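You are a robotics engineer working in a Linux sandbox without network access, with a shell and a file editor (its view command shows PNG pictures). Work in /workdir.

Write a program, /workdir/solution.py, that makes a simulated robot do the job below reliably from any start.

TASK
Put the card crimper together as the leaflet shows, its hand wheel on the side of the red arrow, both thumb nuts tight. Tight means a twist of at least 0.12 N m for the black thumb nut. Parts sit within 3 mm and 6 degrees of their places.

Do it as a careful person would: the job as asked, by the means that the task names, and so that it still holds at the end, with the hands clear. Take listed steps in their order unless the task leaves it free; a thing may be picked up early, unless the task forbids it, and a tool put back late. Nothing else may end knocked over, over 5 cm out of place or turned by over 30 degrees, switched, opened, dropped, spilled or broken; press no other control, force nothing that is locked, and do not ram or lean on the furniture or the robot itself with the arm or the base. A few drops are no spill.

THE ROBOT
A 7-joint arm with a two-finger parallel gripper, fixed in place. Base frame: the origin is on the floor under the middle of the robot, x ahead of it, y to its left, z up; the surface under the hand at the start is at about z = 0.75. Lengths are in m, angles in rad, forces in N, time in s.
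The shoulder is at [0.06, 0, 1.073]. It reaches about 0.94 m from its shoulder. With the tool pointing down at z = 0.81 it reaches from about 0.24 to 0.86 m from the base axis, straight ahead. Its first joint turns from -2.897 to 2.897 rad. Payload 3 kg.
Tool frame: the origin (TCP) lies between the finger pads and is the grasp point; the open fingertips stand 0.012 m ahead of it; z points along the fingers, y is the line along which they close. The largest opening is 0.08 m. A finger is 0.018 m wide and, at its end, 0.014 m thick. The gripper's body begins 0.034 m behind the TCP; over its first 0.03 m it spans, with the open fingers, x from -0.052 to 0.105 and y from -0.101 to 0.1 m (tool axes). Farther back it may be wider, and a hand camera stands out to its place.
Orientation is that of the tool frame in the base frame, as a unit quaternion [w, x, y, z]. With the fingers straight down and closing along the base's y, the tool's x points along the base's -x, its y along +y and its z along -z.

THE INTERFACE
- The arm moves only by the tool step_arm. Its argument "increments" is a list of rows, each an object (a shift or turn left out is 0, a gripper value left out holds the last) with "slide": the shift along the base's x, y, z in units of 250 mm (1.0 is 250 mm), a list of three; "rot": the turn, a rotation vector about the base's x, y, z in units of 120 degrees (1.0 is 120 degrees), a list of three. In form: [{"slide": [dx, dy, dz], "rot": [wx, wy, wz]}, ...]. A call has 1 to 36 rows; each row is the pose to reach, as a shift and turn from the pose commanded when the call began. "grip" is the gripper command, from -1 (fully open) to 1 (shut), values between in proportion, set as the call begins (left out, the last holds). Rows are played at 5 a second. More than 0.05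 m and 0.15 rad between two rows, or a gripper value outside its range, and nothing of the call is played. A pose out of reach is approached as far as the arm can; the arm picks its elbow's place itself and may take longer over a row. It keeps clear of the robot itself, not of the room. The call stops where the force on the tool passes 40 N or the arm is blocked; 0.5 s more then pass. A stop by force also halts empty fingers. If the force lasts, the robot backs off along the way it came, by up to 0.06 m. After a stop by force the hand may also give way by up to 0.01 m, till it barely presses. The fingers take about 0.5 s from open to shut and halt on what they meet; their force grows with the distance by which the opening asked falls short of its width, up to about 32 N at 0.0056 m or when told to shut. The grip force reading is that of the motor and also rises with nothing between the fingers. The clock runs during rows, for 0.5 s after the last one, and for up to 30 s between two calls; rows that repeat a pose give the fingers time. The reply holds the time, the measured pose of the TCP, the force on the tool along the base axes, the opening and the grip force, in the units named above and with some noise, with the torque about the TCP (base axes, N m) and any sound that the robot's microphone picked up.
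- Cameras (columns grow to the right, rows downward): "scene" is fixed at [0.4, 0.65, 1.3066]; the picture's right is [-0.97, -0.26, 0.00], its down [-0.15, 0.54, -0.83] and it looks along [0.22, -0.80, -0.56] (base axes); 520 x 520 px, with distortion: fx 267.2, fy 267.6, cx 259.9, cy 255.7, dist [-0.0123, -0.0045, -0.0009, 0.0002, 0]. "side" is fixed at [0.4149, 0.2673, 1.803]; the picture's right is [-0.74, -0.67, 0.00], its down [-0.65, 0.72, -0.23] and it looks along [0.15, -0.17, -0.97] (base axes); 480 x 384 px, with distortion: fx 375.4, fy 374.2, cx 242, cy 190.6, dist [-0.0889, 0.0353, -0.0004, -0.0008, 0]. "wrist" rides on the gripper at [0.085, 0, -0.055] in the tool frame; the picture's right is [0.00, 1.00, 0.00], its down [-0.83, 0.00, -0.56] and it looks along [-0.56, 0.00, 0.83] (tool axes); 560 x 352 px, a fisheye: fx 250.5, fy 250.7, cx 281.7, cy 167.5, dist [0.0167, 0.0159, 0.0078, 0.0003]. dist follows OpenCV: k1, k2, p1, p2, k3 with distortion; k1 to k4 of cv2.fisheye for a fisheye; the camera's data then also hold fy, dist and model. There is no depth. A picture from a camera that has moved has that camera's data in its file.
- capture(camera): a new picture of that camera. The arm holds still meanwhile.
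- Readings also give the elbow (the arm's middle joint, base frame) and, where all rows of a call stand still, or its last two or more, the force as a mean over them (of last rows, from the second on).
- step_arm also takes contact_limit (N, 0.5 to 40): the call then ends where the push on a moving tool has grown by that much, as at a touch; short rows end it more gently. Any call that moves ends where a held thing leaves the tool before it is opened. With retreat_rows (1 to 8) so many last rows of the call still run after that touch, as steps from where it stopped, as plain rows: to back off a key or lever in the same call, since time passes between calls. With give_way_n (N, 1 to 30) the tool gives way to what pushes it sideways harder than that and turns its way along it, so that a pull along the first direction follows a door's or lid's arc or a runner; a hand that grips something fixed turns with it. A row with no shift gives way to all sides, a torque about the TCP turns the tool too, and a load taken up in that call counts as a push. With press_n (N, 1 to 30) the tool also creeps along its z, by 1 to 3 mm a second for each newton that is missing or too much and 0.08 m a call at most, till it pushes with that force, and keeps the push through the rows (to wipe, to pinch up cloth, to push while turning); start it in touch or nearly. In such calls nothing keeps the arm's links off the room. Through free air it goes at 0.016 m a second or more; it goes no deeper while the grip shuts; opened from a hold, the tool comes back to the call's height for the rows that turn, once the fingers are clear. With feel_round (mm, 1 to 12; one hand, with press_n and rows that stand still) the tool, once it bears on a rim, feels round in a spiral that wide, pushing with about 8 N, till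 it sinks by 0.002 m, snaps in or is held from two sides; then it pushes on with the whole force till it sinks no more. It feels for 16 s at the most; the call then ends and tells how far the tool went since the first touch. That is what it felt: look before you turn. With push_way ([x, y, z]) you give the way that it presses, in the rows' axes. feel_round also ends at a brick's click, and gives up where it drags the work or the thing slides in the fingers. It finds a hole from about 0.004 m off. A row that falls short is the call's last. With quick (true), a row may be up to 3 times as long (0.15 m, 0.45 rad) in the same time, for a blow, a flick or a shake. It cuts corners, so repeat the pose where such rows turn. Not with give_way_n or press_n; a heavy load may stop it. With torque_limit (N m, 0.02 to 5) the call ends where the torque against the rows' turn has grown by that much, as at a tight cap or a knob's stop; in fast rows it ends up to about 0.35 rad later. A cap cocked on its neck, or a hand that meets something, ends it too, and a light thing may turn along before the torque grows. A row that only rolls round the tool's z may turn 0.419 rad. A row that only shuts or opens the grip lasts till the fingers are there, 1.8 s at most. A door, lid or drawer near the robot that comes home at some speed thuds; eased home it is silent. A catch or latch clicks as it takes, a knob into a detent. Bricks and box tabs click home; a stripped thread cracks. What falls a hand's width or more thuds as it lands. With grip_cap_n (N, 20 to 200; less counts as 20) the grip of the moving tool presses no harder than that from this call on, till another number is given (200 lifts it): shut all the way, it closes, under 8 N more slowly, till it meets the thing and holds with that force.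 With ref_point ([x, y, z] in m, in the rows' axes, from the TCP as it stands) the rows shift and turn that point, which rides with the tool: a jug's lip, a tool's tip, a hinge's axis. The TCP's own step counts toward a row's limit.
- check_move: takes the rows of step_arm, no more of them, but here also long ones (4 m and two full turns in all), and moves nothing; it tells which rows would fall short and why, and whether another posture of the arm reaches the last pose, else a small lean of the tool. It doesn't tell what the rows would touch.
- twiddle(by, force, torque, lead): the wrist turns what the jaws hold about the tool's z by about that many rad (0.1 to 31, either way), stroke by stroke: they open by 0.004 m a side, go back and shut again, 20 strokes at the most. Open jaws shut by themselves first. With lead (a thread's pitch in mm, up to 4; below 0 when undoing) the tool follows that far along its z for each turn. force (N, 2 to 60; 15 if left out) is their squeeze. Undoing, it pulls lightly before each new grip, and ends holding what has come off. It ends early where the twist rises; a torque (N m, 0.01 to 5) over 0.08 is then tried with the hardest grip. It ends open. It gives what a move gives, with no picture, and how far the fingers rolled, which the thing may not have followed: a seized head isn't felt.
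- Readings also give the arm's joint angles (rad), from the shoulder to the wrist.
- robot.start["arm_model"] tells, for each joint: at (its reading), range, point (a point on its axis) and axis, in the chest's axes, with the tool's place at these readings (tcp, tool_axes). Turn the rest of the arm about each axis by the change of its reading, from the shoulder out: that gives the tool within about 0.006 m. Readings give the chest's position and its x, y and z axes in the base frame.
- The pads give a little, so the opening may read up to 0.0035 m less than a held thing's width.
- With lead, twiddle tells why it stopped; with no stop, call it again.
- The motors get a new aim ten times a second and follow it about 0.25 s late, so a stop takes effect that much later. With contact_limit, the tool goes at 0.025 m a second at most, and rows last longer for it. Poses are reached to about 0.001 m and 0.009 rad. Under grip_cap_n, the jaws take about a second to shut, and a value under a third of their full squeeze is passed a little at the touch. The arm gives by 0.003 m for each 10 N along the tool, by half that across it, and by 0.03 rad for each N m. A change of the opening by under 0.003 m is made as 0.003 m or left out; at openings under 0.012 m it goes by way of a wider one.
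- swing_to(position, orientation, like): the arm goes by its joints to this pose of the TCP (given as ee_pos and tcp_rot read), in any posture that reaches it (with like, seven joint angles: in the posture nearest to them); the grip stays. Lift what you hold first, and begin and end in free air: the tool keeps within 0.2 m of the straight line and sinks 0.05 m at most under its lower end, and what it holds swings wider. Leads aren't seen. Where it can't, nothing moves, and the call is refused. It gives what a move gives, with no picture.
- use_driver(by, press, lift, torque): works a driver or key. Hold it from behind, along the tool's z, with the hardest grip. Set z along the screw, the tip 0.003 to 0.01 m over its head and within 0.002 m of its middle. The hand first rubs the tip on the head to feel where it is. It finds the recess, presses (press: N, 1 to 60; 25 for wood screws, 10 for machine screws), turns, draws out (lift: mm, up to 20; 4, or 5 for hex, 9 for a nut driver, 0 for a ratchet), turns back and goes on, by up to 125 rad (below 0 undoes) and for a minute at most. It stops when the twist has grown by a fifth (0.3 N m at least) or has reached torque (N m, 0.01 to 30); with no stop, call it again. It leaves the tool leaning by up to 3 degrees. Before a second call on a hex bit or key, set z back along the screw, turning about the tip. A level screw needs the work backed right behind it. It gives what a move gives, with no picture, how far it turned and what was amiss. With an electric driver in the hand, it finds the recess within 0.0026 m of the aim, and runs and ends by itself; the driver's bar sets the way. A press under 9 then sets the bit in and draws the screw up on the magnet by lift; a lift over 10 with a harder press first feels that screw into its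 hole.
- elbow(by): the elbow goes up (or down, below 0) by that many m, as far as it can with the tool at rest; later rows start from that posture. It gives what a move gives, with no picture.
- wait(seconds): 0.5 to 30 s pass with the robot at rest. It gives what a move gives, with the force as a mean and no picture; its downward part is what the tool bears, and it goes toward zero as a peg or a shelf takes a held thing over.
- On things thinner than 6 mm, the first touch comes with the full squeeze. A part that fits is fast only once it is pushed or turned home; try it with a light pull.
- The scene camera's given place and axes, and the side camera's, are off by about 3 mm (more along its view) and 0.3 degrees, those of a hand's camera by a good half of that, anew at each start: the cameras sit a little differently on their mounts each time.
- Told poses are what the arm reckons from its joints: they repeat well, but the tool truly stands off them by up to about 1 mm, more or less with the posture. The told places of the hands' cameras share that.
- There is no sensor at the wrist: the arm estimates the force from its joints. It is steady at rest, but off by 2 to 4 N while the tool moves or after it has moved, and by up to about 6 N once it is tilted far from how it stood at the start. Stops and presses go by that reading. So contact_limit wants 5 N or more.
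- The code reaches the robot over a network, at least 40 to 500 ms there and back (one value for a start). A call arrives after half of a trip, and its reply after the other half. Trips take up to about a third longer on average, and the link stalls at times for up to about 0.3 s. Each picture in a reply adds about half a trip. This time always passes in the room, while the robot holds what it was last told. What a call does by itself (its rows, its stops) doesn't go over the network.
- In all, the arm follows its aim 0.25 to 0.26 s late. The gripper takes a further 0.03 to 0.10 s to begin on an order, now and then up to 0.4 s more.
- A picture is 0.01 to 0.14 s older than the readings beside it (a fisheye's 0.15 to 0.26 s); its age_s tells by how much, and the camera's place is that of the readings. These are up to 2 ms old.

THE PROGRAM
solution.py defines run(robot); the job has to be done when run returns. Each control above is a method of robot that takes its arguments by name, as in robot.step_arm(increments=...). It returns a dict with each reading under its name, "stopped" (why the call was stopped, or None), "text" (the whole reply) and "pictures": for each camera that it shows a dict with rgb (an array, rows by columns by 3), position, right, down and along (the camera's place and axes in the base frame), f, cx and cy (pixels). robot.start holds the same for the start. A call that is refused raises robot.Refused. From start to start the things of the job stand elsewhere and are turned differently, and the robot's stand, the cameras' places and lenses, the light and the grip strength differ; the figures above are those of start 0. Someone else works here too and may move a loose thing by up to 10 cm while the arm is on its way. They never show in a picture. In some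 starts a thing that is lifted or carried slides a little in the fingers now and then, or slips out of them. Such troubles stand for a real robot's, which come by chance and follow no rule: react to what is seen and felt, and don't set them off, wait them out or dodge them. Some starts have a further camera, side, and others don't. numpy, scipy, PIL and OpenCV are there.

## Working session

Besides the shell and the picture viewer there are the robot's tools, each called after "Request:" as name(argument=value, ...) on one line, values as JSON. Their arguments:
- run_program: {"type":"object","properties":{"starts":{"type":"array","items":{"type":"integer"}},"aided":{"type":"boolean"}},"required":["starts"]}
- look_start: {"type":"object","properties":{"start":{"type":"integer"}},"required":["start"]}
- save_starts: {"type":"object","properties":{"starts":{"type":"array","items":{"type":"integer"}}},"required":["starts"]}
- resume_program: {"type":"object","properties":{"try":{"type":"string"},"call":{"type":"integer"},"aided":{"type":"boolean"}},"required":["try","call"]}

Start 0 reads:
t: 0.0
ee_pos: [0.421, -0.0152, 1.0116]
tcp_rot: [0.0, 0.0, 1.0, 0.0]
wrist_force: [0.0, 0.0, 0.0]
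ft_torque: [0.0, 0.0, 0.0]
finger_gap: 0.0799
gripper_force: 0.1
joint angles: [-0.023, -0.504, -0.019, 2.737, -0.012, 0.909, -0.033]
elbow: [-0.0212, -0.0, 1.3888]
chest position: [0.0, -0.0001, 1.073]
chest axes: [[1.0, 0.0004, 0.0], [-0.0004, 1.0, 0.0], [0.0, 0.0, 1.0]]
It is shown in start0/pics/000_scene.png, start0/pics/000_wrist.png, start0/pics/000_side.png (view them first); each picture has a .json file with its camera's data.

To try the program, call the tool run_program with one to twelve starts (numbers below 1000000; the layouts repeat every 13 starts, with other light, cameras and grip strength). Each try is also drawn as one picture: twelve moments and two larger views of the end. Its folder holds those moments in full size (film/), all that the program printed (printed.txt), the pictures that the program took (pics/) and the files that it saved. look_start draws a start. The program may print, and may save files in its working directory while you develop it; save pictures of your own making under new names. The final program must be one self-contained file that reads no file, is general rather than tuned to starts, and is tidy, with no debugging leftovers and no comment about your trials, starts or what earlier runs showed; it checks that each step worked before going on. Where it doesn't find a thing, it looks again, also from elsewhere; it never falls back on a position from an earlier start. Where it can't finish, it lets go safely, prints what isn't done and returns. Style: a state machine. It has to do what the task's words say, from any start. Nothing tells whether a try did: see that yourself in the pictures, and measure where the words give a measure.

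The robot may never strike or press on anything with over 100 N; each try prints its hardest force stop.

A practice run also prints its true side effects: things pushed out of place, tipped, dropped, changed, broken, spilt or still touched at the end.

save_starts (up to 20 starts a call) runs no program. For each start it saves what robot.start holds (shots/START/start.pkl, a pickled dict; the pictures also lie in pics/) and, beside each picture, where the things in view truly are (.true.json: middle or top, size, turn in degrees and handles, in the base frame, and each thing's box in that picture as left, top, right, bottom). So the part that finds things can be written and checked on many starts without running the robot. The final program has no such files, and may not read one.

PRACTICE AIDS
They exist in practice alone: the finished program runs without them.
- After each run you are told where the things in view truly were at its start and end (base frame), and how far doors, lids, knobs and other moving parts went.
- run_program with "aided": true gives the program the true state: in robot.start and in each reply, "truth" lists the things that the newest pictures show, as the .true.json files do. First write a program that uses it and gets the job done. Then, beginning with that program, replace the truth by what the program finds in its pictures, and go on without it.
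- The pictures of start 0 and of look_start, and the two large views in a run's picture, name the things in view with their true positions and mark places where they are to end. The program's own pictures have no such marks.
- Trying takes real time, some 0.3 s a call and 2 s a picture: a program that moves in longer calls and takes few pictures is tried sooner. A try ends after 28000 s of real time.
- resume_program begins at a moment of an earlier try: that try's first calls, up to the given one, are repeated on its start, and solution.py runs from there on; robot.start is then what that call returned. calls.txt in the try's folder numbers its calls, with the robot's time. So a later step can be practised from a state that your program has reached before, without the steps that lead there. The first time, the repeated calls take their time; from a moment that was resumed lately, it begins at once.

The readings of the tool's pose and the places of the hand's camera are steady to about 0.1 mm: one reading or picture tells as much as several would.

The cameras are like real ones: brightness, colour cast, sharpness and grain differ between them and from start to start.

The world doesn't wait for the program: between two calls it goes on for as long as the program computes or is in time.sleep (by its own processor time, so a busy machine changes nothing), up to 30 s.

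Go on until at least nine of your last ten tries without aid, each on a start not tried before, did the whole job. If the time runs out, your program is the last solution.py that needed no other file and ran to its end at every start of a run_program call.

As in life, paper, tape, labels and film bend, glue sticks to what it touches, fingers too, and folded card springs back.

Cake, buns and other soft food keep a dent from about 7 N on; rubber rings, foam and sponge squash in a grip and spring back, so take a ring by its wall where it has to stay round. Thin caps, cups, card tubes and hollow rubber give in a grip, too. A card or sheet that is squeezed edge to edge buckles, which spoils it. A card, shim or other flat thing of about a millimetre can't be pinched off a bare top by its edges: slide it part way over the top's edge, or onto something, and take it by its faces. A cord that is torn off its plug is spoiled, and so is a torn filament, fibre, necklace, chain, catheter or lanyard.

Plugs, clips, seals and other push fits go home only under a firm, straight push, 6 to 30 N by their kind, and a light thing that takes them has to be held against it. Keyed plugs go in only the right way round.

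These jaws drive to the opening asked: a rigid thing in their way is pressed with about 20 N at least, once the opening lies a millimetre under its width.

```bash
cd /workdir; ls -laR . | head -50; nproc; free -g; python3 -c "import numpy, scipy, cv2, PIL; print(numpy.__version__, scipy.__version__, cv2.__version__, PIL.__version__)"; python3 --version; pip list 2>/dev/null
```

```text
.:
total 16
drwxr-xr-x  4 agent agent 4096 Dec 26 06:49 .
drwxr-xr-x 22 root  root  4096 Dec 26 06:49 ..
drwxr-xr-x  2 agent agent 4096 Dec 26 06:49 pics
drwxr-xr-x  3 agent agent 4096 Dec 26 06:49 start0

./pics:
total 8
drwxr-xr-x 2 agent agent 4096 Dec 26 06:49 .
drwxr-xr-x 4 agent agent 4096 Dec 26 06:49 ..

./start0:
total 12
drwxr-xr-x 3 agent agent 4096 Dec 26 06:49 .
drwxr-xr-x 4 agent agent 4096 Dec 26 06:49 ..
drwxr-xr-x 2 agent agent 4096 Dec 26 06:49 pics

./start0/pics:
total 932
drwxr-xr-x 2 agent agent   4096 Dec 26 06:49 .
drwxr-xr-x 3 agent agent   4096 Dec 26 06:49 ..
-rw-r--r-- 1 agent agent    274 Jan  1  1970 000_scene.json
-rw-r--r-- 1 agent agent 429169 Jan  1  1970 000_scene.png
-rw-r--r-- 1 agent agent    277 Jan  1  1970 000_side.json
-rw-r--r-- 1 agent agent 270056 Jan  1  1970 000_side.png
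-rw-r--r-- 1 agent agent    271 Jan  1  1970 000_wrist.json
-rw-r--r-- 1 agent agent 231930 Jan  1  1970 000_wrist.png
2
               total        used        free      shared  buff/cache   available
Mem:               3           0           3           0           0           3
Swap:              0           0           0
2.3.5 1.16.1 4.12.0 12.3.0
Python 3.13.15
```

View /workdir/start0/pics/000_scene.png

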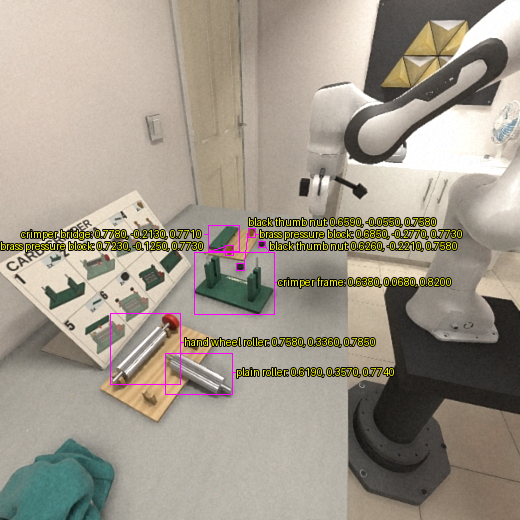

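View /workdir/start0/pics/000_wrist.png

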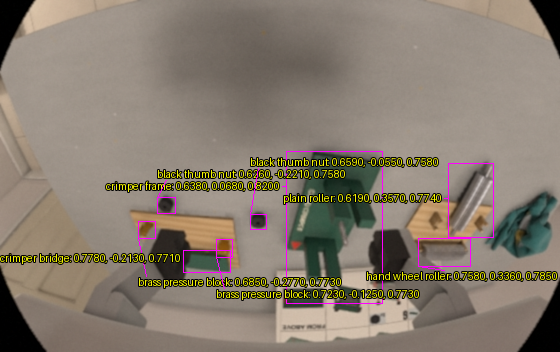

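View /workdir/start0/pics/000_side.png

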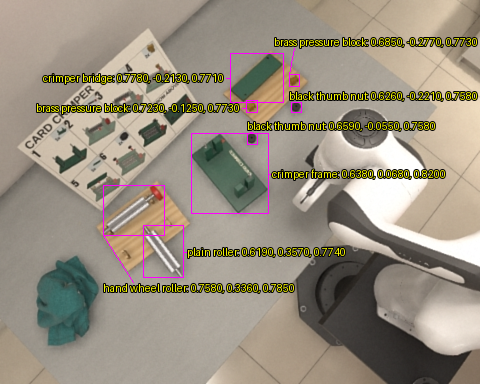

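Request:
save_starts(starts=[0,1,2,3,4,5,6,7,8,9,10,11,12])

```text
shots/0: start.pkl, pics/000_scene.true.json, pics/000_wrist.true.json, pics/000_side.true.json
shots/1: start.pkl, pics/000_scene.true.json, pics/000_wrist.true.json, pics/000_side.true.json
shots/2: start.pkl, pics/000_scene.true.json, pics/000_wrist.true.json, pics/000_side.true.json
shots/3: start.pkl, pics/000_scene.true.json, pics/000_wrist.true.json, pics/000_side.true.json
shots/4: start.pkl, pics/000_scene.true.json, pics/000_wrist.true.json, pics/000_side.true.json
shots/5: start.pkl, pics/000_scene.true.json, pics/000_wrist.true.json, pics/000_side.true.json
shots/6: start.pkl, pics/000_scene.true.json, pics/000_wrist.true.json, pics/000_side.true.json
shots/7: start.pkl, pics/000_scene.true.json, pics/000_wrist.true.json, pics/000_side.true.json
shots/8: start.pkl, pics/000_scene.true.json, pics/000_wrist.true.json, pics/000_side.true.json
shots/9: start.pkl, pics/000_scene.true.json, pics/000_wrist.true.json, pics/000_side.true.json
shots/10: start.pkl, pics/000_scene.true.json, pics/000_wrist.true.json, pics/000_side.true.json
shots/11: start.pkl, pics/000_scene.true.json, pics/000_wrist.true.json, pics/000_side.true.json
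shots/12: start.pkl, pics/000_scene.true.json, pics/000_wrist.true.json, pics/000_side.true.json
```

```bash
cd /workdir; cat start0/pics/*.json; ls -R shots | head -40
```

```text
{"position": [0.4, 0.65, 1.3066], "right": [-0.9652, -0.2615, 0.0], "down": [-0.1461, 0.5393, -0.8294], "along": [0.2169, -0.8005, -0.5587], "f": 267.2, "cx": 259.9, "cy": 255.7, "fy": 267.6, "dist": [-0.0123, -0.0045, -0.0009, 0.0002, 0], "model": "radial", "age_s": 0.034}{"position": [0.4149, 0.2673, 1.803], "right": [-0.7442, -0.668, 0.0], "down": [-0.6498, 0.7239, -0.2316], "along": [0.1547, -0.1724, -0.9728], "f": 375.4, "cx": 242.0, "cy": 190.6, "fy": 374.2, "dist": [-0.0889, 0.0353, -0.0004, -0.0008, 0], "model": "radial", "age_s": 0.036}{"position": [0.3351, -0.0149, 1.0666], "right": [-0.0013, 1.0, 0.0005], "down": [0.8266, 0.0007, 0.5629], "along": [0.5629, 0.0012, -0.8266], "f": 250.5, "cx": 281.7, "cy": 167.5, "fy": 250.7, "dist": [0.0167, 0.0159, 0.0078, 0.0003], "model": "fisheye", "age_s": 0.184}shots:
0
1
10
11
12
2
3
4
5
6
7
8
9

shots/0:
pics
start.pkl

shots/0/pics:
000_scene.json
000_scene.png
000_scene.true.json
000_side.json
000_side.png
000_side.true.json
000_wrist.json
000_wrist.png
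000_wrist.true.json

shots/1:
pics
start.pkl

shots/1/pics:
000_scene.json
000_scene.png
000_scene.true.json
000_side.json
000_side.png
```

```bash
cd /workdir; cat shots/0/pics/000_scene.true.json; echo; python3 -c "
import pickle
d=pickle.load(open('shots/0/start.pkl','rb'))
for k,v in d.items():
    if k=='pictures':
        for c,p in v.items():
            print(c,{a:(b if a!='rgb' else b.shape) for a,b in p.items()})
    else: print(k,v)
"
```

```text
{"time_s": 0.0, "things": [{"name": "crimper frame", "centre": [0.638, 0.068, 0.82], "size": [0.22, 0.11, 0.141], "yaw": -9.0, "tilt": 0, "foot_top_z": [0.75, 0.891], "box": [194, 252, 274, 314]}, {"name": "hand wheel roller", "centre": [0.758, 0.336, 0.785], "size": [0.19, 0.048, 0.048], "yaw": -99.0, "tilt": 0, "foot_top_z": [0.761, 0.809], "box": [110, 313, 180, 384]}, {"name": "plain roller", "centre": [0.619, 0.357, 0.774], "size": [0.168, 0.036, 0.036], "yaw": -10.0, "tilt": 6, "foot_top_z": [0.747, 0.801], "box": [165, 353, 232, 394]}, {"name": "brass pressure block", "centre": [0.685, -0.277, 0.773], "size": [0.023, 0.019, 0.03], "yaw": 71.0, "tilt": 0, "foot_top_z": [0.758, 0.788], "box": [248, 228, 255, 237]}, {"name": "brass pressure block", "centre": [0.723, -0.125, 0.773], "size": [0.023, 0.019, 0.03], "yaw": -106.0, "tilt": 0, "foot_top_z": [0.758, 0.788], "box": [225, 245, 233, 255]}, {"name": "crimper bridge", "centre": [0.778, -0.213, 0.771], "size": [0.176, 0.056, 0.01], "yaw": -92.0, "tilt": 0, "foot_top_z": [0.766, 0.776], "box": [208, 225, 239, 251]}, {"name": "black thumb nut", "centre": [0.626, -0.221, 0.758], "size": [0.028, 0.028, 0.017], "yaw": 98.0, "tilt": 0, "foot_top_z": [0.75, 0.767], "box": [258, 241, 265, 247]}, {"name": "black thumb nut", "centre": [0.659, -0.055, 0.758], "size": [0.028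, 0.028, 0.017], "yaw": -74.0, "tilt": 0, "foot_top_z": [0.75, 0.767], "box": [236, 263, 244, 270]}]}
stopped None
text t: 0.0
ee_pos: [0.421, -0.0152, 1.0116]
tcp_rot: [0.0, 0.0, 1.0, 0.0]
wrist_force: [0.0, 0.0, 0.0]
ft_torque: [0.0, 0.0, 0.0]
finger_gap: 0.0799
gripper_force: 0.1
joint angles: [-0.023, -0.504, -0.019, 2.737, -0.012, 0.909, -0.033]
elbow: [-0.0212, -0.0, 1.3888]
chest position: [0.0, -0.0001, 1.073]
chest axes: [[1.0, 0.0004, 0.0], [-0.0004, 1.0, 0.0], [0.0, 0.0, 1.0]]
t 0.0
ee_pos [0.421, -0.0152, 1.0116]
tcp_rot [0.0, 0.0, 1.0, 0.0]
wrist_force [0.0, 0.0, 0.0]
ft_torque [0.0, 0.0, 0.0]
finger_gap 0.0799
gripper_force 0.1
joint angles [-0.023, -0.504, -0.019, 2.737, -0.012, 0.909, -0.033]
elbow [-0.0212, -0.0, 1.3888]
chest position [0.0, -0.0001, 1.073]
chest axes [[1.0, 0.0004, 0.0], [-0.0004, 1.0, 0.0], [0.0, 0.0, 1.0]]
scene {'position': array([0.4   , 0.65  , 1.3066]), 'right': array([-0.9652, -0.2615,  0.    ]), 'down': array([-0.1461,  0.5393, -0.8294]), 'along': array([ 0.2169, -0.8005, -0.5587]), 'f': 267.2, 'cx': 259.9, 'cy': 255.7, 'fy': 267.6, 'dist': array([-0.0123, -0.0045, -0.0009,  0.0002,  0.    ]), 'model': 'radial', 'age_s': 0.034, 'rgb': (520, 520, 3)}
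wrist {'position': array([ 0.3351, -0.0149,  1.0666]), 'right': array([-1.3e-03,  1.0e+00,  5.0e-04]), 'down': array([8.266e-01, 7.000e-04, 5.629e-01]), 'along': array([ 0.5629,  0.0012, -0.8266]), 'f': 250.5, 'cx': 281.7, 'cy': 167.5, 'fy': 250.7, 'dist': array([0.0167, 0.0159, 0.0078, 0.0003]), 'model': 'fisheye', 'age_s': 0.184, 'rgb': (352, 560, 3)}
side {'position': array([0.4149, 0.2673, 1.803 ]), 'right': array([-0.7442, -0.668 ,  0.    ]), 'down': array([-0.6498,  0.7239, -0.2316]), 'along': array([ 0.1547, -0.1724, -0.9728]), 'f': 375.4, 'cx': 242.0, 'cy': 190.6, 'fy': 374.2, 'dist': array([-0.0889,  0.0353, -0.0004, -0.0008,  0.    ]), 'model': 'radial', 'age_s': 0.036, 'rgb': (384, 480, 3)}
arm_model {'at': [-0.02356, -0.50475, -0.01972, 2.73703, -0.01169, 0.90897, -0.03368], 'range': [[-2.86234, 2.86234], [-1.72788, 1.72788], [-2.86234, 2.86234], [0.10472, 3.03687], [-2.86234, 2.86234], [-0.57596, 3.12414], [-3.64774, 2.07694]], 'point': [[0.06, 0.0, 0.0], [0.06, 0.0, 0.0], [-0.0928, 0.0036, 0.2766], [-0.0206, 0.0003, 0.3165], [0.3328, -0.0125, 0.1457], [0.3328, -0.0125, 0.1457], [0.4208, -0.0154, 0.0387]], 'axis': [[0.0, 0.0, 1.0], [0.0235, 0.9997, 0.0], [-0.4835, 0.0114, 0.8753], [0.0407, 0.9991, 0.0095], [0.7887, -0.0263, -0.6143], [0.0336, 0.9994, 0.0004], [0.0004, 0.0003, -1.0]], 'slides': [False, False, False, False, False, False, False], 'tcp': [0.4209, -0.0154, -0.0613], 'tool_axes': [[-1.0, -0.0001, -0.0004], [-0.0001, 1.0, 0.0003], [0.0004, 0.0003, -1.0]]}
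```

```bash
cd /workdir; mkdir -p v; python3 -c "
import cv2, numpy as np
for cam in ['scene','side','wrist']:
    ims=[cv2.imread(f'shots/{i}/pics/000_{cam}.png') for i in range(13)]
    print([None if i is None else i.shape for i in ims])
    h=max(i.shape[0] for i in ims if i is not None); w=max(i.shape[1] for i in ims if i is not None)
    for part,(a,b) in enumerate([(0,6),(6,12)]):
        M=np.zeros((h*2,w*3,3),np.uint8)
        for k,i in enumerate(ims[a:b]):
            if i is None: continue
            M[k//3*h:k//3*h+i.shape[0],k%3*w:k%3*w+i.shape[1]]=i
        cv2.imwrite(f'v/{cam}{part}.png',M)
"
```

```text
[(520, 520, 3), (520, 520, 3), (520, 520, 3), (520, 520, 3), (520, 520, 3), (520, 520, 3), (520, 520, 3), (520, 520, 3), (520, 520, 3), (520, 520, 3), (520, 520, 3), (520, 520, 3), (520, 520, 3)]
[(384, 480, 3), (384, 480, 3), (384, 480, 3), (384, 480, 3), (384, 480, 3), (384, 480, 3), (384, 480, 3), (384, 480, 3), (384, 480, 3), (384, 480, 3), (384, 480, 3), (384, 480, 3), (384, 480, 3)]
[(352, 560, 3), (352, 560, 3), (352, 560, 3), (352, 560, 3), (352, 560, 3), (352, 560, 3), (352, 560, 3), (352, 560, 3), (352, 560, 3), (352, 560, 3), (352, 560, 3), (352, 560, 3), (352, 560, 3)]
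```

View /workdir/v/scene0.png

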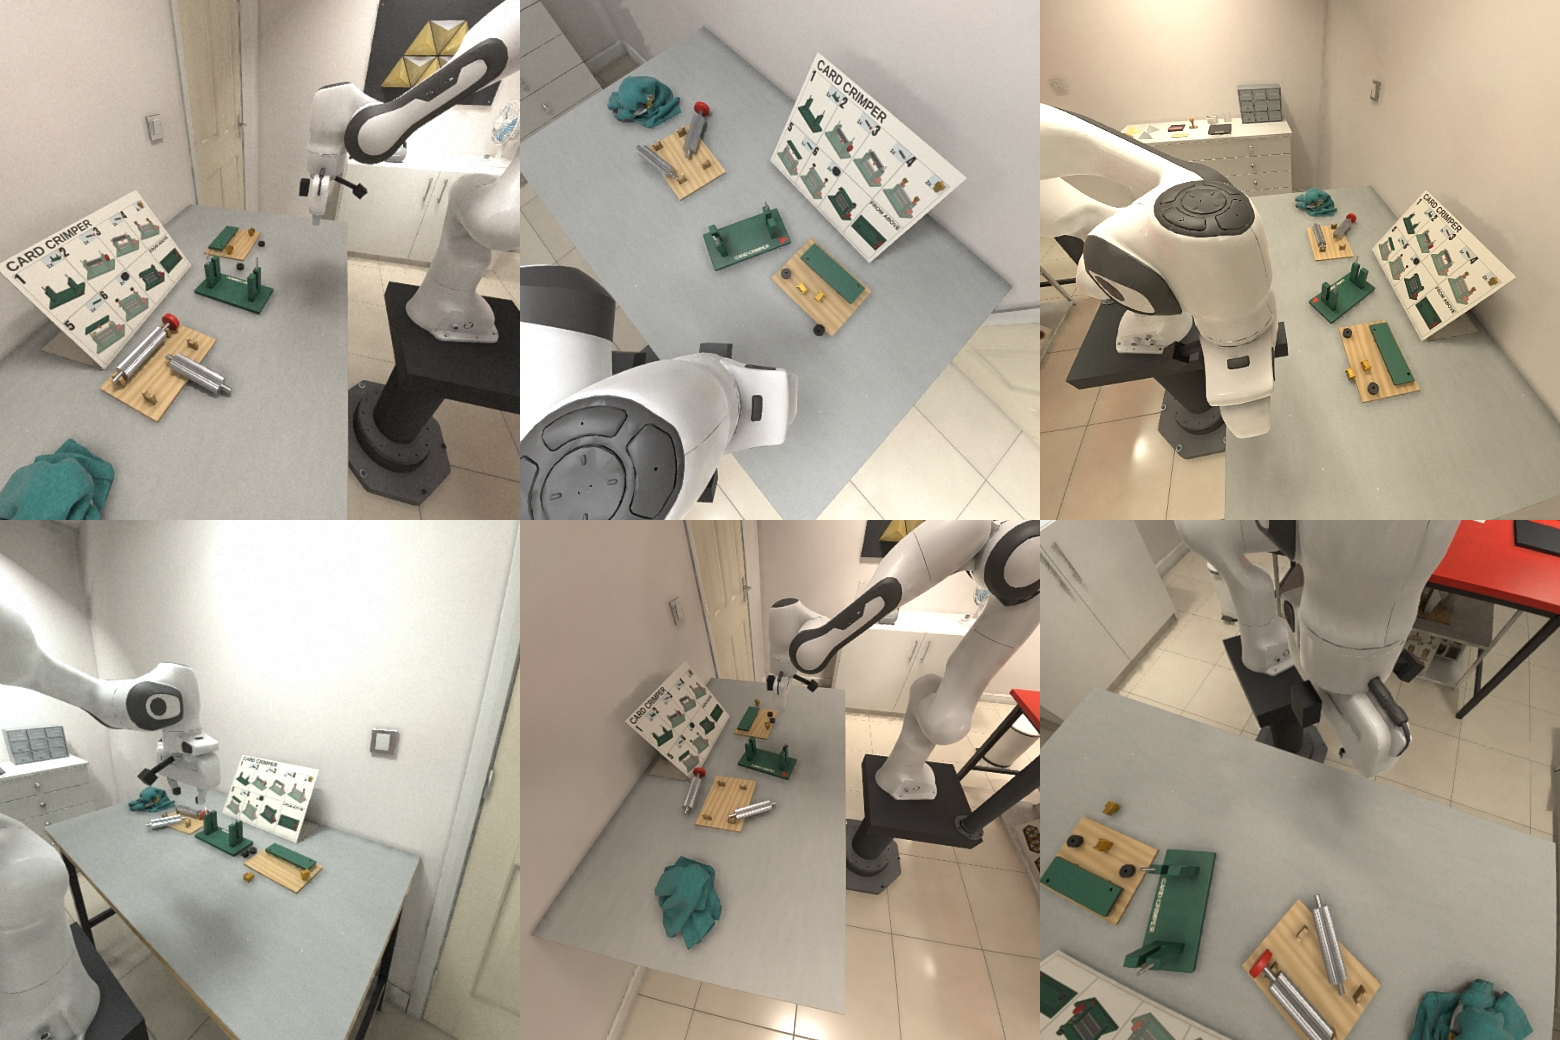

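View /workdir/v/side0.png

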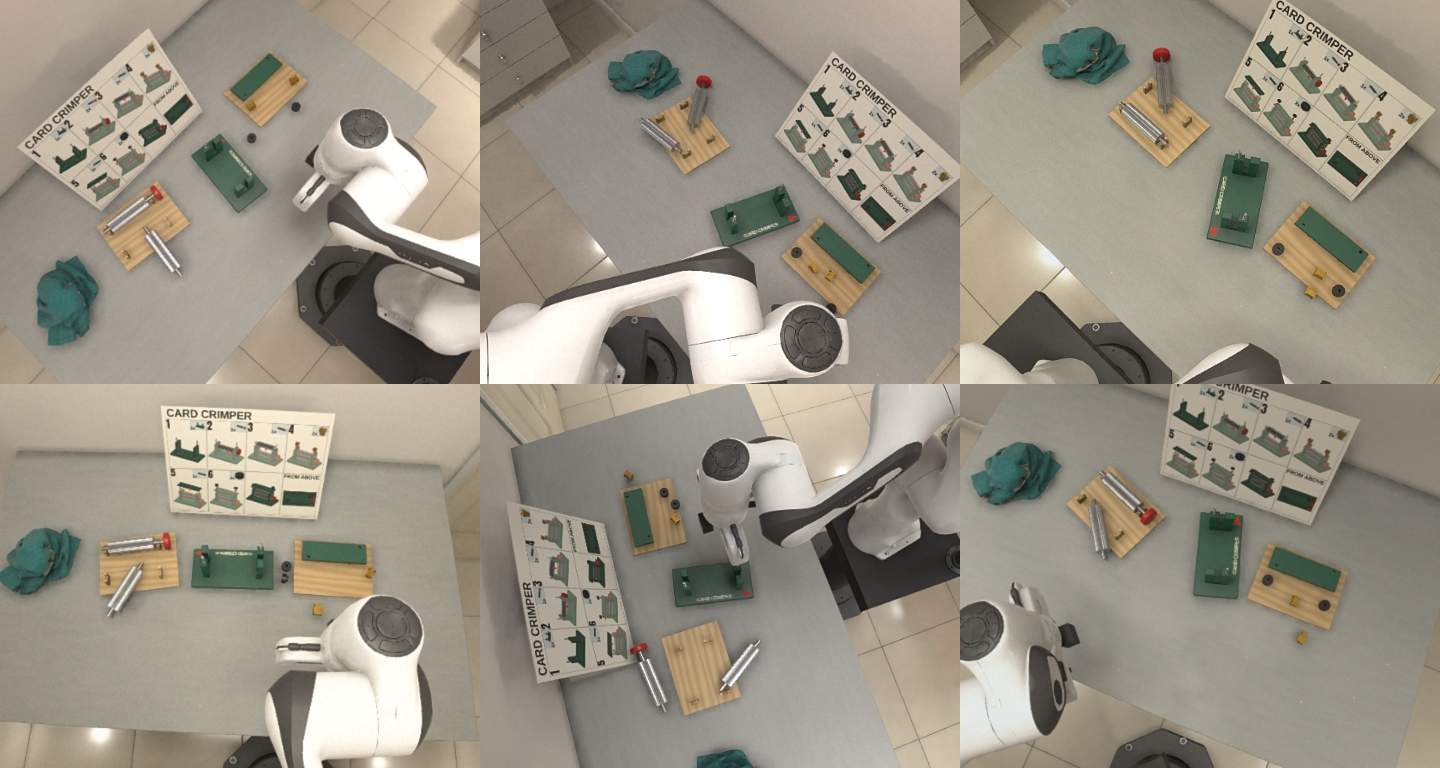

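View /workdir/v/side1.png

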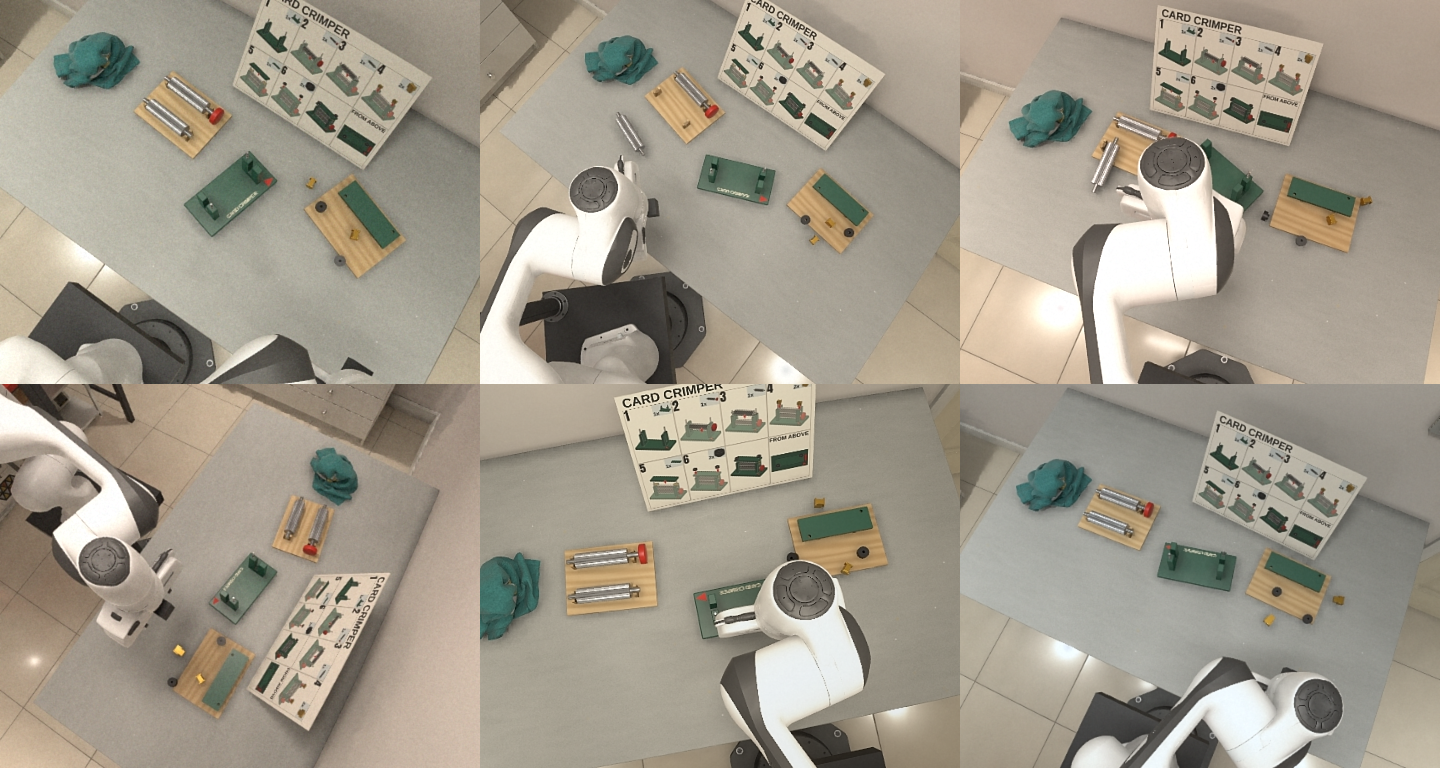

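```bash
cd /workdir; python3 -c "
import json,pickle
for i in range(13):
    seen={}
    d=pickle.load(open(f'shots/{i}/start.pkl','rb'))
    print('--',i,d['ee_pos'],d['tcp_rot'],d['chest position'])
    for cam in ['scene','side','wrist']:
        for t in json.load(open(f'shots/{i}/pics/000_{cam}.true.json'))['things']:
            seen[(t['name'],tuple(t['centre']))]=t
    for k,t in sorted(seen.items()):
        print('  ',t['name'],t['centre'],t['size'],t['yaw'],t['tilt'],t['foot_top_z'],{k:v for k,v in t.items() if k not in ('name','centre','size','yaw','tilt','foot_top_z','box')})
"
```

```text
-- 0 [0.421, -0.0152, 1.0116] [0.0, 0.0, 1.0, 0.0] [0.0, -0.0001, 1.073]
   black thumb nut [0.626, -0.221, 0.758] [0.028, 0.028, 0.017] 98.0 0 [0.75, 0.767] {}
   black thumb nut [0.659, -0.055, 0.758] [0.028, 0.028, 0.017] -74.0 0 [0.75, 0.767] {}
   brass pressure block [0.685, -0.277, 0.773] [0.023, 0.019, 0.03] 71.0 0 [0.758, 0.788] {}
   brass pressure block [0.723, -0.125, 0.773] [0.023, 0.019, 0.03] -106.0 0 [0.758, 0.788] {}
   crimper bridge [0.778, -0.213, 0.771] [0.176, 0.056, 0.01] -92.0 0 [0.766, 0.776] {}
   crimper frame [0.638, 0.068, 0.82] [0.22, 0.11, 0.141] -9.0 0 [0.75, 0.891] {}
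   hand wheel roller [0.758, 0.336, 0.785] [0.19, 0.048, 0.048] -99.0 0 [0.761, 0.809] {}
   plain roller [0.619, 0.357, 0.774] [0.168, 0.036, 0.036] -10.0 6 [0.747, 0.801] {}
-- 1 [0.1557, -0.4205, 1.0558] [0.001, 0.002, 1.0, -0.001] [-0.0001, -0.0, 1.0731]
   black thumb nut [0.239, -0.594, 0.762] [0.028, 0.028, 0.017] -175.0 42 [0.742, 0.781] {}
   black thumb nut [0.377, -0.506, 0.766] [0.028, 0.028, 0.017] -132.0 0 [0.758, 0.775] {}
   brass pressure block [0.319, -0.591, 0.773] [0.023, 0.019, 0.03] 140.0 0 [0.758, 0.788] {}
   brass pressure block [0.339, -0.549, 0.773] [0.023, 0.019, 0.03] -140.0 0 [0.758, 0.788] {}
   bridge board [0.353, -0.6, 0.758] [0.215, 0.16, 0.016] -132.0 0 [0.75, 0.766] {}
   crimper bridge [0.383, -0.626, 0.771] [0.176, 0.056, 0.01] -132.0 0 [0.766, 0.776] {}
   crimper frame [0.474, -0.396, 0.82] [0.22, 0.11, 0.141] -66.0 0 [0.75, 0.891] {}
   hand wheel roller [0.811, -0.214, 0.776] [0.19, 0.048, 0.048] -8.0 0 [0.752, 0.8] {}
   plain roller [0.7, -0.113, 0.776] [0.168, 0.036, 0.036] -128.0 0 [0.758, 0.794] {}
-- 2 [0.3583, -0.3274, 1.0778] [0.0, 0.0, 1.0, 0.0] [0.0, 0.0, 1.0731]
   black thumb nut [0.607, -0.142, 0.766] [0.028, 0.028, 0.017] -135.0 0 [0.758, 0.775] {}
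   black thumb nut [0.623, -0.305, 0.766] [0.028, 0.028, 0.017] -90.0 0 [0.758, 0.775] {}
   brass pressure block [0.577, -0.259, 0.765] [0.023, 0.019, 0.03] -82.0 0 [0.75, 0.78] {}
   brass pressure block [0.623, -0.248, 0.773] [0.023, 0.019, 0.03] -82.0 0 [0.758, 0.788] {}
   crimper bridge [0.708, -0.22, 0.771] [0.176, 0.056, 0.01] -90.0 0 [0.766, 0.776] {}
   crimper frame [0.64, 0.005, 0.82] [0.22, 0.11, 0.141] -151.0 0 [0.75, 0.891] {}
   hand wheel roller [0.752, 0.358, 0.776] [0.19, 0.048, 0.048] 47.0 2 [0.749, 0.803] {}
   plain roller [0.627, 0.309, 0.785] [0.168, 0.036, 0.036] -92.0 0 [0.767, 0.803] {}
-- 3 [0.3962, 0.0073, 1.0796] [0.0, 0.0, 1.0, 0.0] [-0.0001, -0.0001, 1.073]
   black thumb nut [0.648, 0.056, 0.763] [0.028, 0.028, 0.017] -9.0 90 [0.745, 0.781] {}
   black thumb nut [0.684, 0.052, 0.758] [0.028, 0.028, 0.017] 178.0 0 [0.75, 0.767] {}
   brass pressure block [0.568, -0.031, 0.759] [0.023, 0.019, 0.03] -94.0 90 [0.75, 0.769] {}
   brass pressure block [0.668, -0.172, 0.773] [0.023, 0.019, 0.03] 147.0 0 [0.758, 0.788] {}
   bridge board [0.687, -0.077, 0.758] [0.215, 0.16, 0.016] -92.0 0 [0.75, 0.766] {}
   crimper bridge [0.727, -0.078, 0.771] [0.176, 0.056, 0.01] -92.0 0 [0.766, 0.776] {}
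   crimper frame [0.671, 0.196, 0.82] [0.22, 0.11, 0.141] 91.0 0 [0.75, 0.891] {}
   hand wheel roller [0.721, 0.463, 0.785] [0.19, 0.048, 0.048] -80.0 0 [0.761, 0.809] {}
   plain roller [0.598, 0.476, 0.776] [0.168, 0.036, 0.036] 155.0 0 [0.758, 0.794] {}
-- 4 [0.5106, -0.0531, 1.0093] [0.0, 0.0, 1.0, 0.002] [0.0, -0.0, 1.073]
   black thumb nut [0.596, -0.254, 0.766] [0.028, 0.028, 0.017] -67.0 0 [0.758, 0.775] {}
   black thumb nut [0.616, -0.301, 0.766] [0.028, 0.028, 0.017] 80.0 0 [0.758, 0.775] {}
   brass pressure block [0.61, -0.204, 0.773] [0.023, 0.019, 0.03] 114.0 0 [0.758, 0.788] {}
   brass pressure block [0.703, -0.391, 0.765] [0.023, 0.019, 0.03] -52.0 0 [0.75, 0.78] {}
   bridge board [0.67, -0.247, 0.758] [0.215, 0.16, 0.016] -94.0 0 [0.75, 0.766] {}
   crimper bridge [0.71, -0.249, 0.771] [0.176, 0.056, 0.01] -94.0 0 [0.766, 0.776] {}
   crimper frame [0.565, 0.007, 0.82] [0.22, 0.11, 0.141] 169.0 0 [0.75, 0.891] {}
   crimper leaflet [0.917, -0.062, 0.883] [0.42, 0.193, 0.265] -91.0 0 [0.75, 1.015] {}
   hand wheel roller [0.8, 0.203, 0.771] [0.19, 0.048, 0.048] -84.0 124 [0.734, 0.807] {}
   plain roller [0.564, 0.244, 0.773] [0.168, 0.036, 0.036] 32.0 6 [0.747, 0.8] {}
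   roller cradle [0.667, 0.216, 0.769] [0.215, 0.16, 0.038] -90.0 0 [0.75, 0.788] {}
-- 5 [0.1033, 0.4927, 1.0288] [0.0, 0.0, 1.0, 0.0] [0.0, -0.0, 1.0731]
   black thumb nut [0.56, 0.498, 0.766] [0.028, 0.028, 0.017] -164.0 0 [0.758, 0.775] {}
   black thumb nut [0.661, 0.385, 0.766] [0.028, 0.028, 0.017] 79.0 0 [0.758, 0.775] {}
   brass pressure block [0.579, 0.337, 0.762] [0.023, 0.019, 0.03] 40.0 90 [0.75, 0.773] {}
   brass pressure block [0.596, 0.424, 0.773] [0.023, 0.019, 0.03] -137.0 0 [0.758, 0.788] {}
   crimper bridge [0.656, 0.486, 0.771] [0.176, 0.056, 0.01] -45.0 0 [0.766, 0.776] {}
   crimper frame [0.476, 0.608, 0.82] [0.22, 0.11, 0.141] 62.0 0 [0.75, 0.891] {}
   hand wheel roller [0.318, 0.842, 0.785] [0.19, 0.048, 0.048] -67.0 0 [0.761, 0.809] {}
   plain roller [0.223, 0.786, 0.776] [0.168, 0.036, 0.036] -100.0 0 [0.758, 0.794] {}
-- 6 [0.3253, -0.3597, 1.0961] [0.0, 0.0, 1.0, 0.0] [-0.0, 0.0, 1.0732]
   black thumb nut [0.574, -0.312, 0.76] [0.028, 0.028, 0.017] 139.0 11 [0.748, 0.772] {}
   black thumb nut [0.662, -0.203, 0.766] [0.028, 0.028, 0.017] -111.0 0 [0.758, 0.775] {}
   brass pressure block [0.645, -0.309, 0.773] [0.023, 0.019, 0.03] 18.0 0 [0.758, 0.788] {}
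   brass pressure block [0.701, -0.151, 0.765] [0.023, 0.019, 0.03] 1.0 0 [0.75, 0.78] {}
   crimper bridge [0.712, -0.312, 0.771] [0.176, 0.056, 0.01] -111.0 0 [0.766, 0.776] {}
   crimper frame [0.57, 0.005, 0.82] [0.22, 0.11, 0.141] -15.0 0 [0.75, 0.891] {}
   hand wheel roller [0.725, 0.233, 0.785] [0.19, 0.048, 0.048] -96.0 0 [0.761, 0.809] {}
   plain roller [0.642, 0.252, 0.785] [0.168, 0.036, 0.036] -96.0 0 [0.767, 0.803] {}
-- 7 [0.1812, 0.3598, 1.0546] [0.001, -0.001, 1.0, -0.001] [0.0002, -0.0001, 1.073]
   black thumb nut [0.607, 0.325, 0.766] [0.028, 0.028, 0.017] -51.0 0 [0.758, 0.775] {}
   black thumb nut [0.729, 0.269, 0.766] [0.028, 0.028, 0.017] 32.0 0 [0.758, 0.775] {}
   brass pressure block [0.622, 0.262, 0.765] [0.023, 0.019, 0.03] 32.0 0 [0.75, 0.78] {}
   brass pressure block [0.676, 0.305, 0.773] [0.023, 0.019, 0.03] -54.0 0 [0.758, 0.788] {}
   crimper bridge [0.722, 0.37, 0.771] [0.176, 0.056, 0.01] -51.0 0 [0.766, 0.776] {}
   crimper frame [0.422, 0.475, 0.82] [0.22, 0.11, 0.141] -21.0 0 [0.75, 0.891] {}
   hand wheel roller [0.329, 0.765, 0.785] [0.19, 0.048, 0.048] -57.0 0 [0.761, 0.809] {}
   plain roller [0.116, 0.663, 0.768] [0.168, 0.036, 0.036] -64.0 53 [0.743, 0.793] {}
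-- 8 [0.4191, 0.1964, 1.1024] [-0.001, 0.001, 1.0, 0.0] [-0.0001, -0.0001, 1.073]
   black thumb nut [0.575, -0.052, 0.76] [0.028, 0.028, 0.017] 3.0 9 [0.749, 0.77] {}
   black thumb nut [0.608, 0.055, 0.763] [0.028, 0.028, 0.017] 174.0 90 [0.745, 0.781] {}
   brass pressure block [0.652, -0.11, 0.773] [0.023, 0.019, 0.03] 37.0 0 [0.758, 0.788] {}
   brass pressure block [0.739, -0.188, 0.765] [0.023, 0.019, 0.03] -59.0 0 [0.75, 0.78] {}
   crimper bridge [0.708, -0.07, 0.771] [0.176, 0.056, 0.01] -90.0 0 [0.766, 0.776] {}
   crimper frame [0.669, 0.202, 0.82] [0.22, 0.11, 0.141] -114.0 0 [0.75, 0.891] {}
   hand wheel roller [0.725, 0.451, 0.785] [0.19, 0.048, 0.048] -94.0 0 [0.761, 0.809] {}
   plain roller [0.594, 0.511, 0.775] [0.168, 0.036, 0.036] -180.0 7 [0.747, 0.802] {}
-- 9 [0.5093, -0.1621, 1.0719] [-0.001, -0.001, 1.0, 0.0] [-0.0001, -0.0, 1.0731]
   black thumb nut [0.579, -0.308, 0.76] [0.028, 0.028, 0.017] 134.0 10 [0.748, 0.772] {}
   black thumb nut [0.639, -0.132, 0.766] [0.028, 0.028, 0.017] -96.0 0 [0.758, 0.775] {}
   brass pressure block [0.546, -0.221, 0.759] [0.023, 0.019, 0.03] -94.0 90 [0.75, 0.769] {}
   brass pressure block [0.645, -0.256, 0.773] [0.023, 0.019, 0.03] 155.0 0 [0.758, 0.788] {}
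   bridge board [0.668, -0.22, 0.758] [0.215, 0.16, 0.016] -90.0 0 [0.75, 0.766] {}
   crimper bridge [0.708, -0.22, 0.771] [0.176, 0.056, 0.01] -90.0 0 [0.766, 0.776] {}
   crimper frame [0.61, 0.05, 0.82] [0.22, 0.11, 0.141] -98.0 0 [0.75, 0.891] {}
   hand wheel roller [0.721, 0.346, 0.785] [0.19, 0.048, 0.048] -81.0 0 [0.761, 0.809] {}
   plain roller [0.637, 0.344, 0.785] [0.168, 0.036, 0.036] -81.0 0 [0.767, 0.803] {}
-- 10 [0.4766, 0.0897, 1.0388] [0.0, 0.0, 1.0, 0.0] [-0.0001, -0.0001, 1.0729]
   black thumb nut [0.62, -0.188, 0.766] [0.028, 0.028, 0.017] -129.0 0 [0.758, 0.775] {}
   black thumb nut [0.638, -0.022, 0.761] [0.028, 0.028, 0.017] 19.0 42 [0.743, 0.78] {}
   brass pressure block [0.587, -0.137, 0.773] [0.023, 0.019, 0.03] 141.0 0 [0.758, 0.788] {}
   brass pressure block [0.762, -0.113, 0.765] [0.023, 0.019, 0.03] 78.0 0 [0.75, 0.78] {}
   bridge board [0.662, -0.139, 0.758] [0.215, 0.16, 0.016] -89.0 0 [0.75, 0.766] {}
   crimper bridge [0.702, -0.138, 0.771] [0.176, 0.056, 0.01] -89.0 0 [0.766, 0.776] {}
   crimper frame [0.545, 0.117, 0.82] [0.22, 0.11, 0.141] 91.0 0 [0.75, 0.891] {}
   hand wheel roller [0.714, 0.413, 0.785] [0.19, 0.048, 0.048] -94.0 0 [0.761, 0.809] {}
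   plain roller [0.631, 0.43, 0.785] [0.168, 0.036, 0.036] -94.0 0 [0.767, 0.803] {}
-- 11 [0.3484, -0.1923, 1.032] [0.0, -0.001, 1.0, 0.0] [0.0, 0.0001, 1.073]
   black thumb nut [0.589, -0.254, 0.766] [0.028, 0.028, 0.017] -122.0 0 [0.758, 0.775] {}
   black thumb nut [0.629, -0.144, 0.766] [0.028, 0.028, 0.017] -165.0 0 [0.758, 0.775] {}
   brass pressure block [0.546, -0.155, 0.759] [0.023, 0.019, 0.03] 69.0 90 [0.75, 0.769] {}
   brass pressure block [0.681, -0.322, 0.759] [0.023, 0.019, 0.03] 10.0 90 [0.75, 0.769] {}
   bridge board [0.667, -0.172, 0.758] [0.215, 0.16, 0.016] -92.0 0 [0.75, 0.766] {}
   crimper bridge [0.707, -0.173, 0.771] [0.176, 0.056, 0.01] -92.0 0 [0.766, 0.776] {}
   crimper frame [0.609, 0.1, 0.82] [0.22, 0.11, 0.141] 102.0 0 [0.75, 0.891] {}
   hand wheel roller [0.708, 0.39, 0.785] [0.19, 0.048, 0.048] -89.0 0 [0.761, 0.809] {}
   plain roller [0.623, 0.399, 0.785] [0.168, 0.036, 0.036] -89.0 0 [0.767, 0.803] {}
-- 12 [-0.0279, 0.4745, 1.0393] [-0.002, 0.001, 1.0, 0.0] [-0.0, 0.0001, 1.073]
   black thumb nut [0.614, 0.393, 0.766] [0.028, 0.028, 0.017] 162.0 0 [0.758, 0.775] {}
   black thumb nut [0.666, 0.282, 0.766] [0.028, 0.028, 0.017] 71.0 0 [0.758, 0.775] {}
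   brass pressure block [0.594, 0.454, 0.773] [0.023, 0.019, 0.03] 105.0 0 [0.758, 0.788] {}
   brass pressure block [0.71, 0.3, 0.773] [0.023, 0.019, 0.03] -159.0 0 [0.758, 0.788] {}
   crimper bridge [0.704, 0.402, 0.771] [0.176, 0.056, 0.01] -55.0 0 [0.766, 0.776] {}
   crimper frame [0.381, 0.458, 0.82] [0.22, 0.11, 0.141] 82.0 0 [0.75, 0.891] {}
   hand wheel roller [0.33, 0.769, 0.785] [0.19, 0.048, 0.048] -35.0 0 [0.761, 0.809] {}
   plain roller [0.134, 0.608, 0.768] [0.168, 0.036, 0.036] 141.0 9 [0.748, 0.789] {}
```

```bash
cd /workdir; cat > lib0.py <<'EOF'
import numpy as np, cv2, pickle, time
from scipy.spatial.transform import Rotation as Rot

def q2R(q):
    return Rot.from_quat([q[1], q[2], q[3], q[0]]).as_matrix()
def R2q(R):
    q = Rot.from_matrix(R).as_quat()
    return [float(q[3]), float(q[0]), float(q[1]), float(q[2])]
def Rz(a): return Rot.from_rotvec([0,0,a]).as_matrix()
def Ry(a): return Rot.from_rotvec([0,a,0]).as_matrix()
def Rx(a): return Rot.from_rotvec([a,0,0]).as_matrix()
DOWN = np.diag([-1.,1,-1])
CAM_P = np.array([0.085,0,-0.055])
CAM_A = np.arctan2(0.5629,0.8266)

class Arm:
    def __init__(s, robot):
        s.r = robot
        s.last = robot.start
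        s.p = np.array(robot.start['ee_pos'], float)
        s.R = q2R(robot.start['tcp_rot'])
    def note(s, r):
        s.last = r
        return r
    def sync(s):
        s.p = np.array(s.last['ee_pos'], float); s.R = q2R(s.last['tcp_rot'])
    def rows(s, p, R, step=0.045, turn=0.14):
        d = np.array(p) - s.p
        w = Rot.from_matrix(R @ s.R.T).as_rotvec()
        n = max(1, int(np.ceil(max(np.linalg.norm(d)/step, np.linalg.norm(w)/turn))))
        return [dict(slide=[float(x) for x in d*k/n/0.25], rot=[float(x) for x in w*k/n/np.radians(120)]) for k in range(1, n+1)]
    def move(s, p, R=None, step=0.045, turn=0.14, **kw):
        R = s.R if R is None else R
        rows = s.rows(p, R, step, turn)
        r = s.note(s.r.step_arm(increments=rows[:36], **kw))
        if r['stopped']:
            print('stopped', r['stopped']); s.sync()
        else:
            s.p, s.R = np.array(p, float), R
        return r
    def look(s, target, dist, yaw, pitch):
        """camera looks at target, heading yaw, pitch from straight down"""
        R = Rz(yaw) @ Ry(-(pitch - CAM_A)) @ DOWN
        along = Rz(yaw) @ np.array([np.sin(pitch), 0, -np.cos(pitch)])
        c = np.array(target) - dist*along
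        p = c - R @ CAM_P
        s.move(p, R)
        s.note(s.r.wait(seconds=0.5))
        r = s.r.capture(camera='wrist')
        print('look', np.round(p,3), r['ee_pos'], r['joint angles'] if 'joint angles' in r else None)
        return r
EOF
cat lib0.py > solution.py; cat >> solution.py <<'EOF'

def run(robot):
    a = Arm(robot)
    print([m for m in dir(robot) if not m.startswith('_')])
    r = a.move([0.5,0.0,1.05])
    print(r['text']); print(r.keys()); print(r['pictures'].keys())
    r = a.look([0.917,-0.062,0.9], 0.33, 0, np.radians(55))
    print(r['text']); print(r.keys())
    for y in (0.08,-0.02,-0.12,-0.2):
        a.look([0.94,y,0.93], 0.2, 0, np.radians(55))
    for y in (-0.2,-0.12,-0.02,0.08):
        a.look([0.88,y,0.83], 0.2, 0, np.radians(45))
    a.move([0.6,0,1.05],DOWN)
    a.look([0.565,0.007,0.82],0.25,0,np.radians(10))
    a.look([0.565,0.007,0.82],0.25,np.radians(-90),np.radians(45))
    a.look([0.64,-0.25,0.77],0.2,0,np.radians(20))
    a.move([0.6,0,1.05],DOWN)
    a.look([0.68,0.22,0.77],0.25,0,np.radians(20))
EOF
```

```text
(no output)
```

Request:
run_program(starts=[4], aided=true)

```text
start 4: the program crashed; ended at 4 s after 4 calls; force stops 0; side effects: none; picture: runs/002_start4/film.png
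truly, at the start (base frame, m): crimper frame middle [0.565, 0.007, 0.82], turned 169.0 degrees; hand wheel roller middle [0.8, 0.203, 0.771], turned -84.0 degrees; plain roller middle [0.564, 0.244, 0.773], turned 32.0 degrees; brass pressure block middle [0.703, -0.391, 0.765], turned -52.0 degrees; brass pressure block middle [0.61, -0.204, 0.773], turned 114.0 degrees; crimper bridge middle [0.71, -0.249, 0.771], turned -94.0 degrees; black thumb nut middle [0.596, -0.254, 0.766], turned -67.0 degrees; black thumb nut middle [0.616, -0.301, 0.766], turned 80.0 degrees; bridge board middle [0.67, -0.247, 0.758], turned -94.0 degrees; roller cradle middle [0.667, 0.216, 0.769], turned -90.0 degrees; crimper leaflet middle [0.917, -0.062, 0.883], turned -91.0 degrees
truly, at the end (base frame, m): crimper frame middle [0.565, 0.007, 0.82], turned 169.0 degrees; hand wheel roller middle [0.8, 0.203, 0.771], turned -84.0 degrees; plain roller middle [0.564, 0.244, 0.773], turned 32.0 degrees; brass pressure block middle [0.703, -0.391, 0.765], turned -52.0 degrees; brass pressure block middle [0.61, -0.204, 0.773], turned 114.0 degrees; crimper bridge middle [0.71, -0.249, 0.771], turned -94.0 degrees; black thumb nut middle [0.596, -0.254, 0.766], turned -67.0 degrees; black thumb nut middle [0.616, -0.301, 0.766], turned 80.0 degrees; crimper leaflet middle [0.917, -0.062, 0.883], turned -91.0 degrees; bridge board middle [0.67, -0.247, 0.758], turned -94.0 degrees; roller cradle middle [0.667, 0.216, 0.769], turned -90.0 degrees
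['Refused', 'start']
t: 1.0
ee_pos: [0.5001, -0.0005, 1.05]
tcp_rot: [0.0, 0.0, 1.0, 0.001]
wrist_force: [0.2, -2.6, -1.1]
ft_torque: [0.05, -0.06, -0.17]
finger_gap: 0.08
gripper_force: 0.2
joint angles: [0.108, -0.3, -0.105, 2.452, -0.035, 0.988, 0.028]
elbow: [0.0461, -0.0101, 1.3991]
joints allow a turn about the tool's z of: [2.094, -4.363]
chest position: [0.0001, -0.0, 1.073]
chest axes: [[1.0, 0.0, -0.0001], [0.0, 1.0, 0.0], [0.0001, 0.0, 1.0]]
dict_keys(['stopped', 'text', 't', 'ee_pos', 'tcp_rot', 'wrist_force', 'ft_torque', 'finger_gap', 'gripper_force', 'joint angles', 'elbow', "joints allow a turn about the tool's z of", 'chest position', 'chest axes', 'truth', 'pictures'])
dict_keys([])
Traceback (most recent call last):
  File "solution.py", line 58, in run
    r = a.look([0.917,-0.062,0.9], 0.33, 0, np.radians(55))
  File "solution.py", line 50, in look
    print('look', np.round(p,3), r['ee_pos'], r['joint angles'] if 'joint angles' in r else None)
                                 ~^^^^^^^^^^
KeyError: 'ee_pos'
```

```bash
cd /workdir; sed -i "s/        print('look', np.round(p,3).*/        print('look', np.round(p,3), s.last['ee_pos'], s.last['joint angles'])/" lib0.py solution.py; ls -R runs | head -40; cat runs/002_start4/calls.txt
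```

```text
runs:
002_start4

runs/002_start4:
calls.txt
film
film.png
pics
printed.txt
solution.py

runs/002_start4/film:
00_0s.png
01_0s.png
02_0s.png
03_0s.png
04_0s.png
05_0s.png
06_4s.png
07_4s.png
08_4s.png
09_4s.png
10_4s.png
11_4s.png

runs/002_start4/pics:
000_scene.json
000_scene.png
000_side.json
000_side.png
000_wrist.json
000_wrist.png
004_wrist.json
004_wrist.png
1 1.0 s step_arm
2 2.8 s step_arm
3 3.9 s wait
4 3.9 s capture
```

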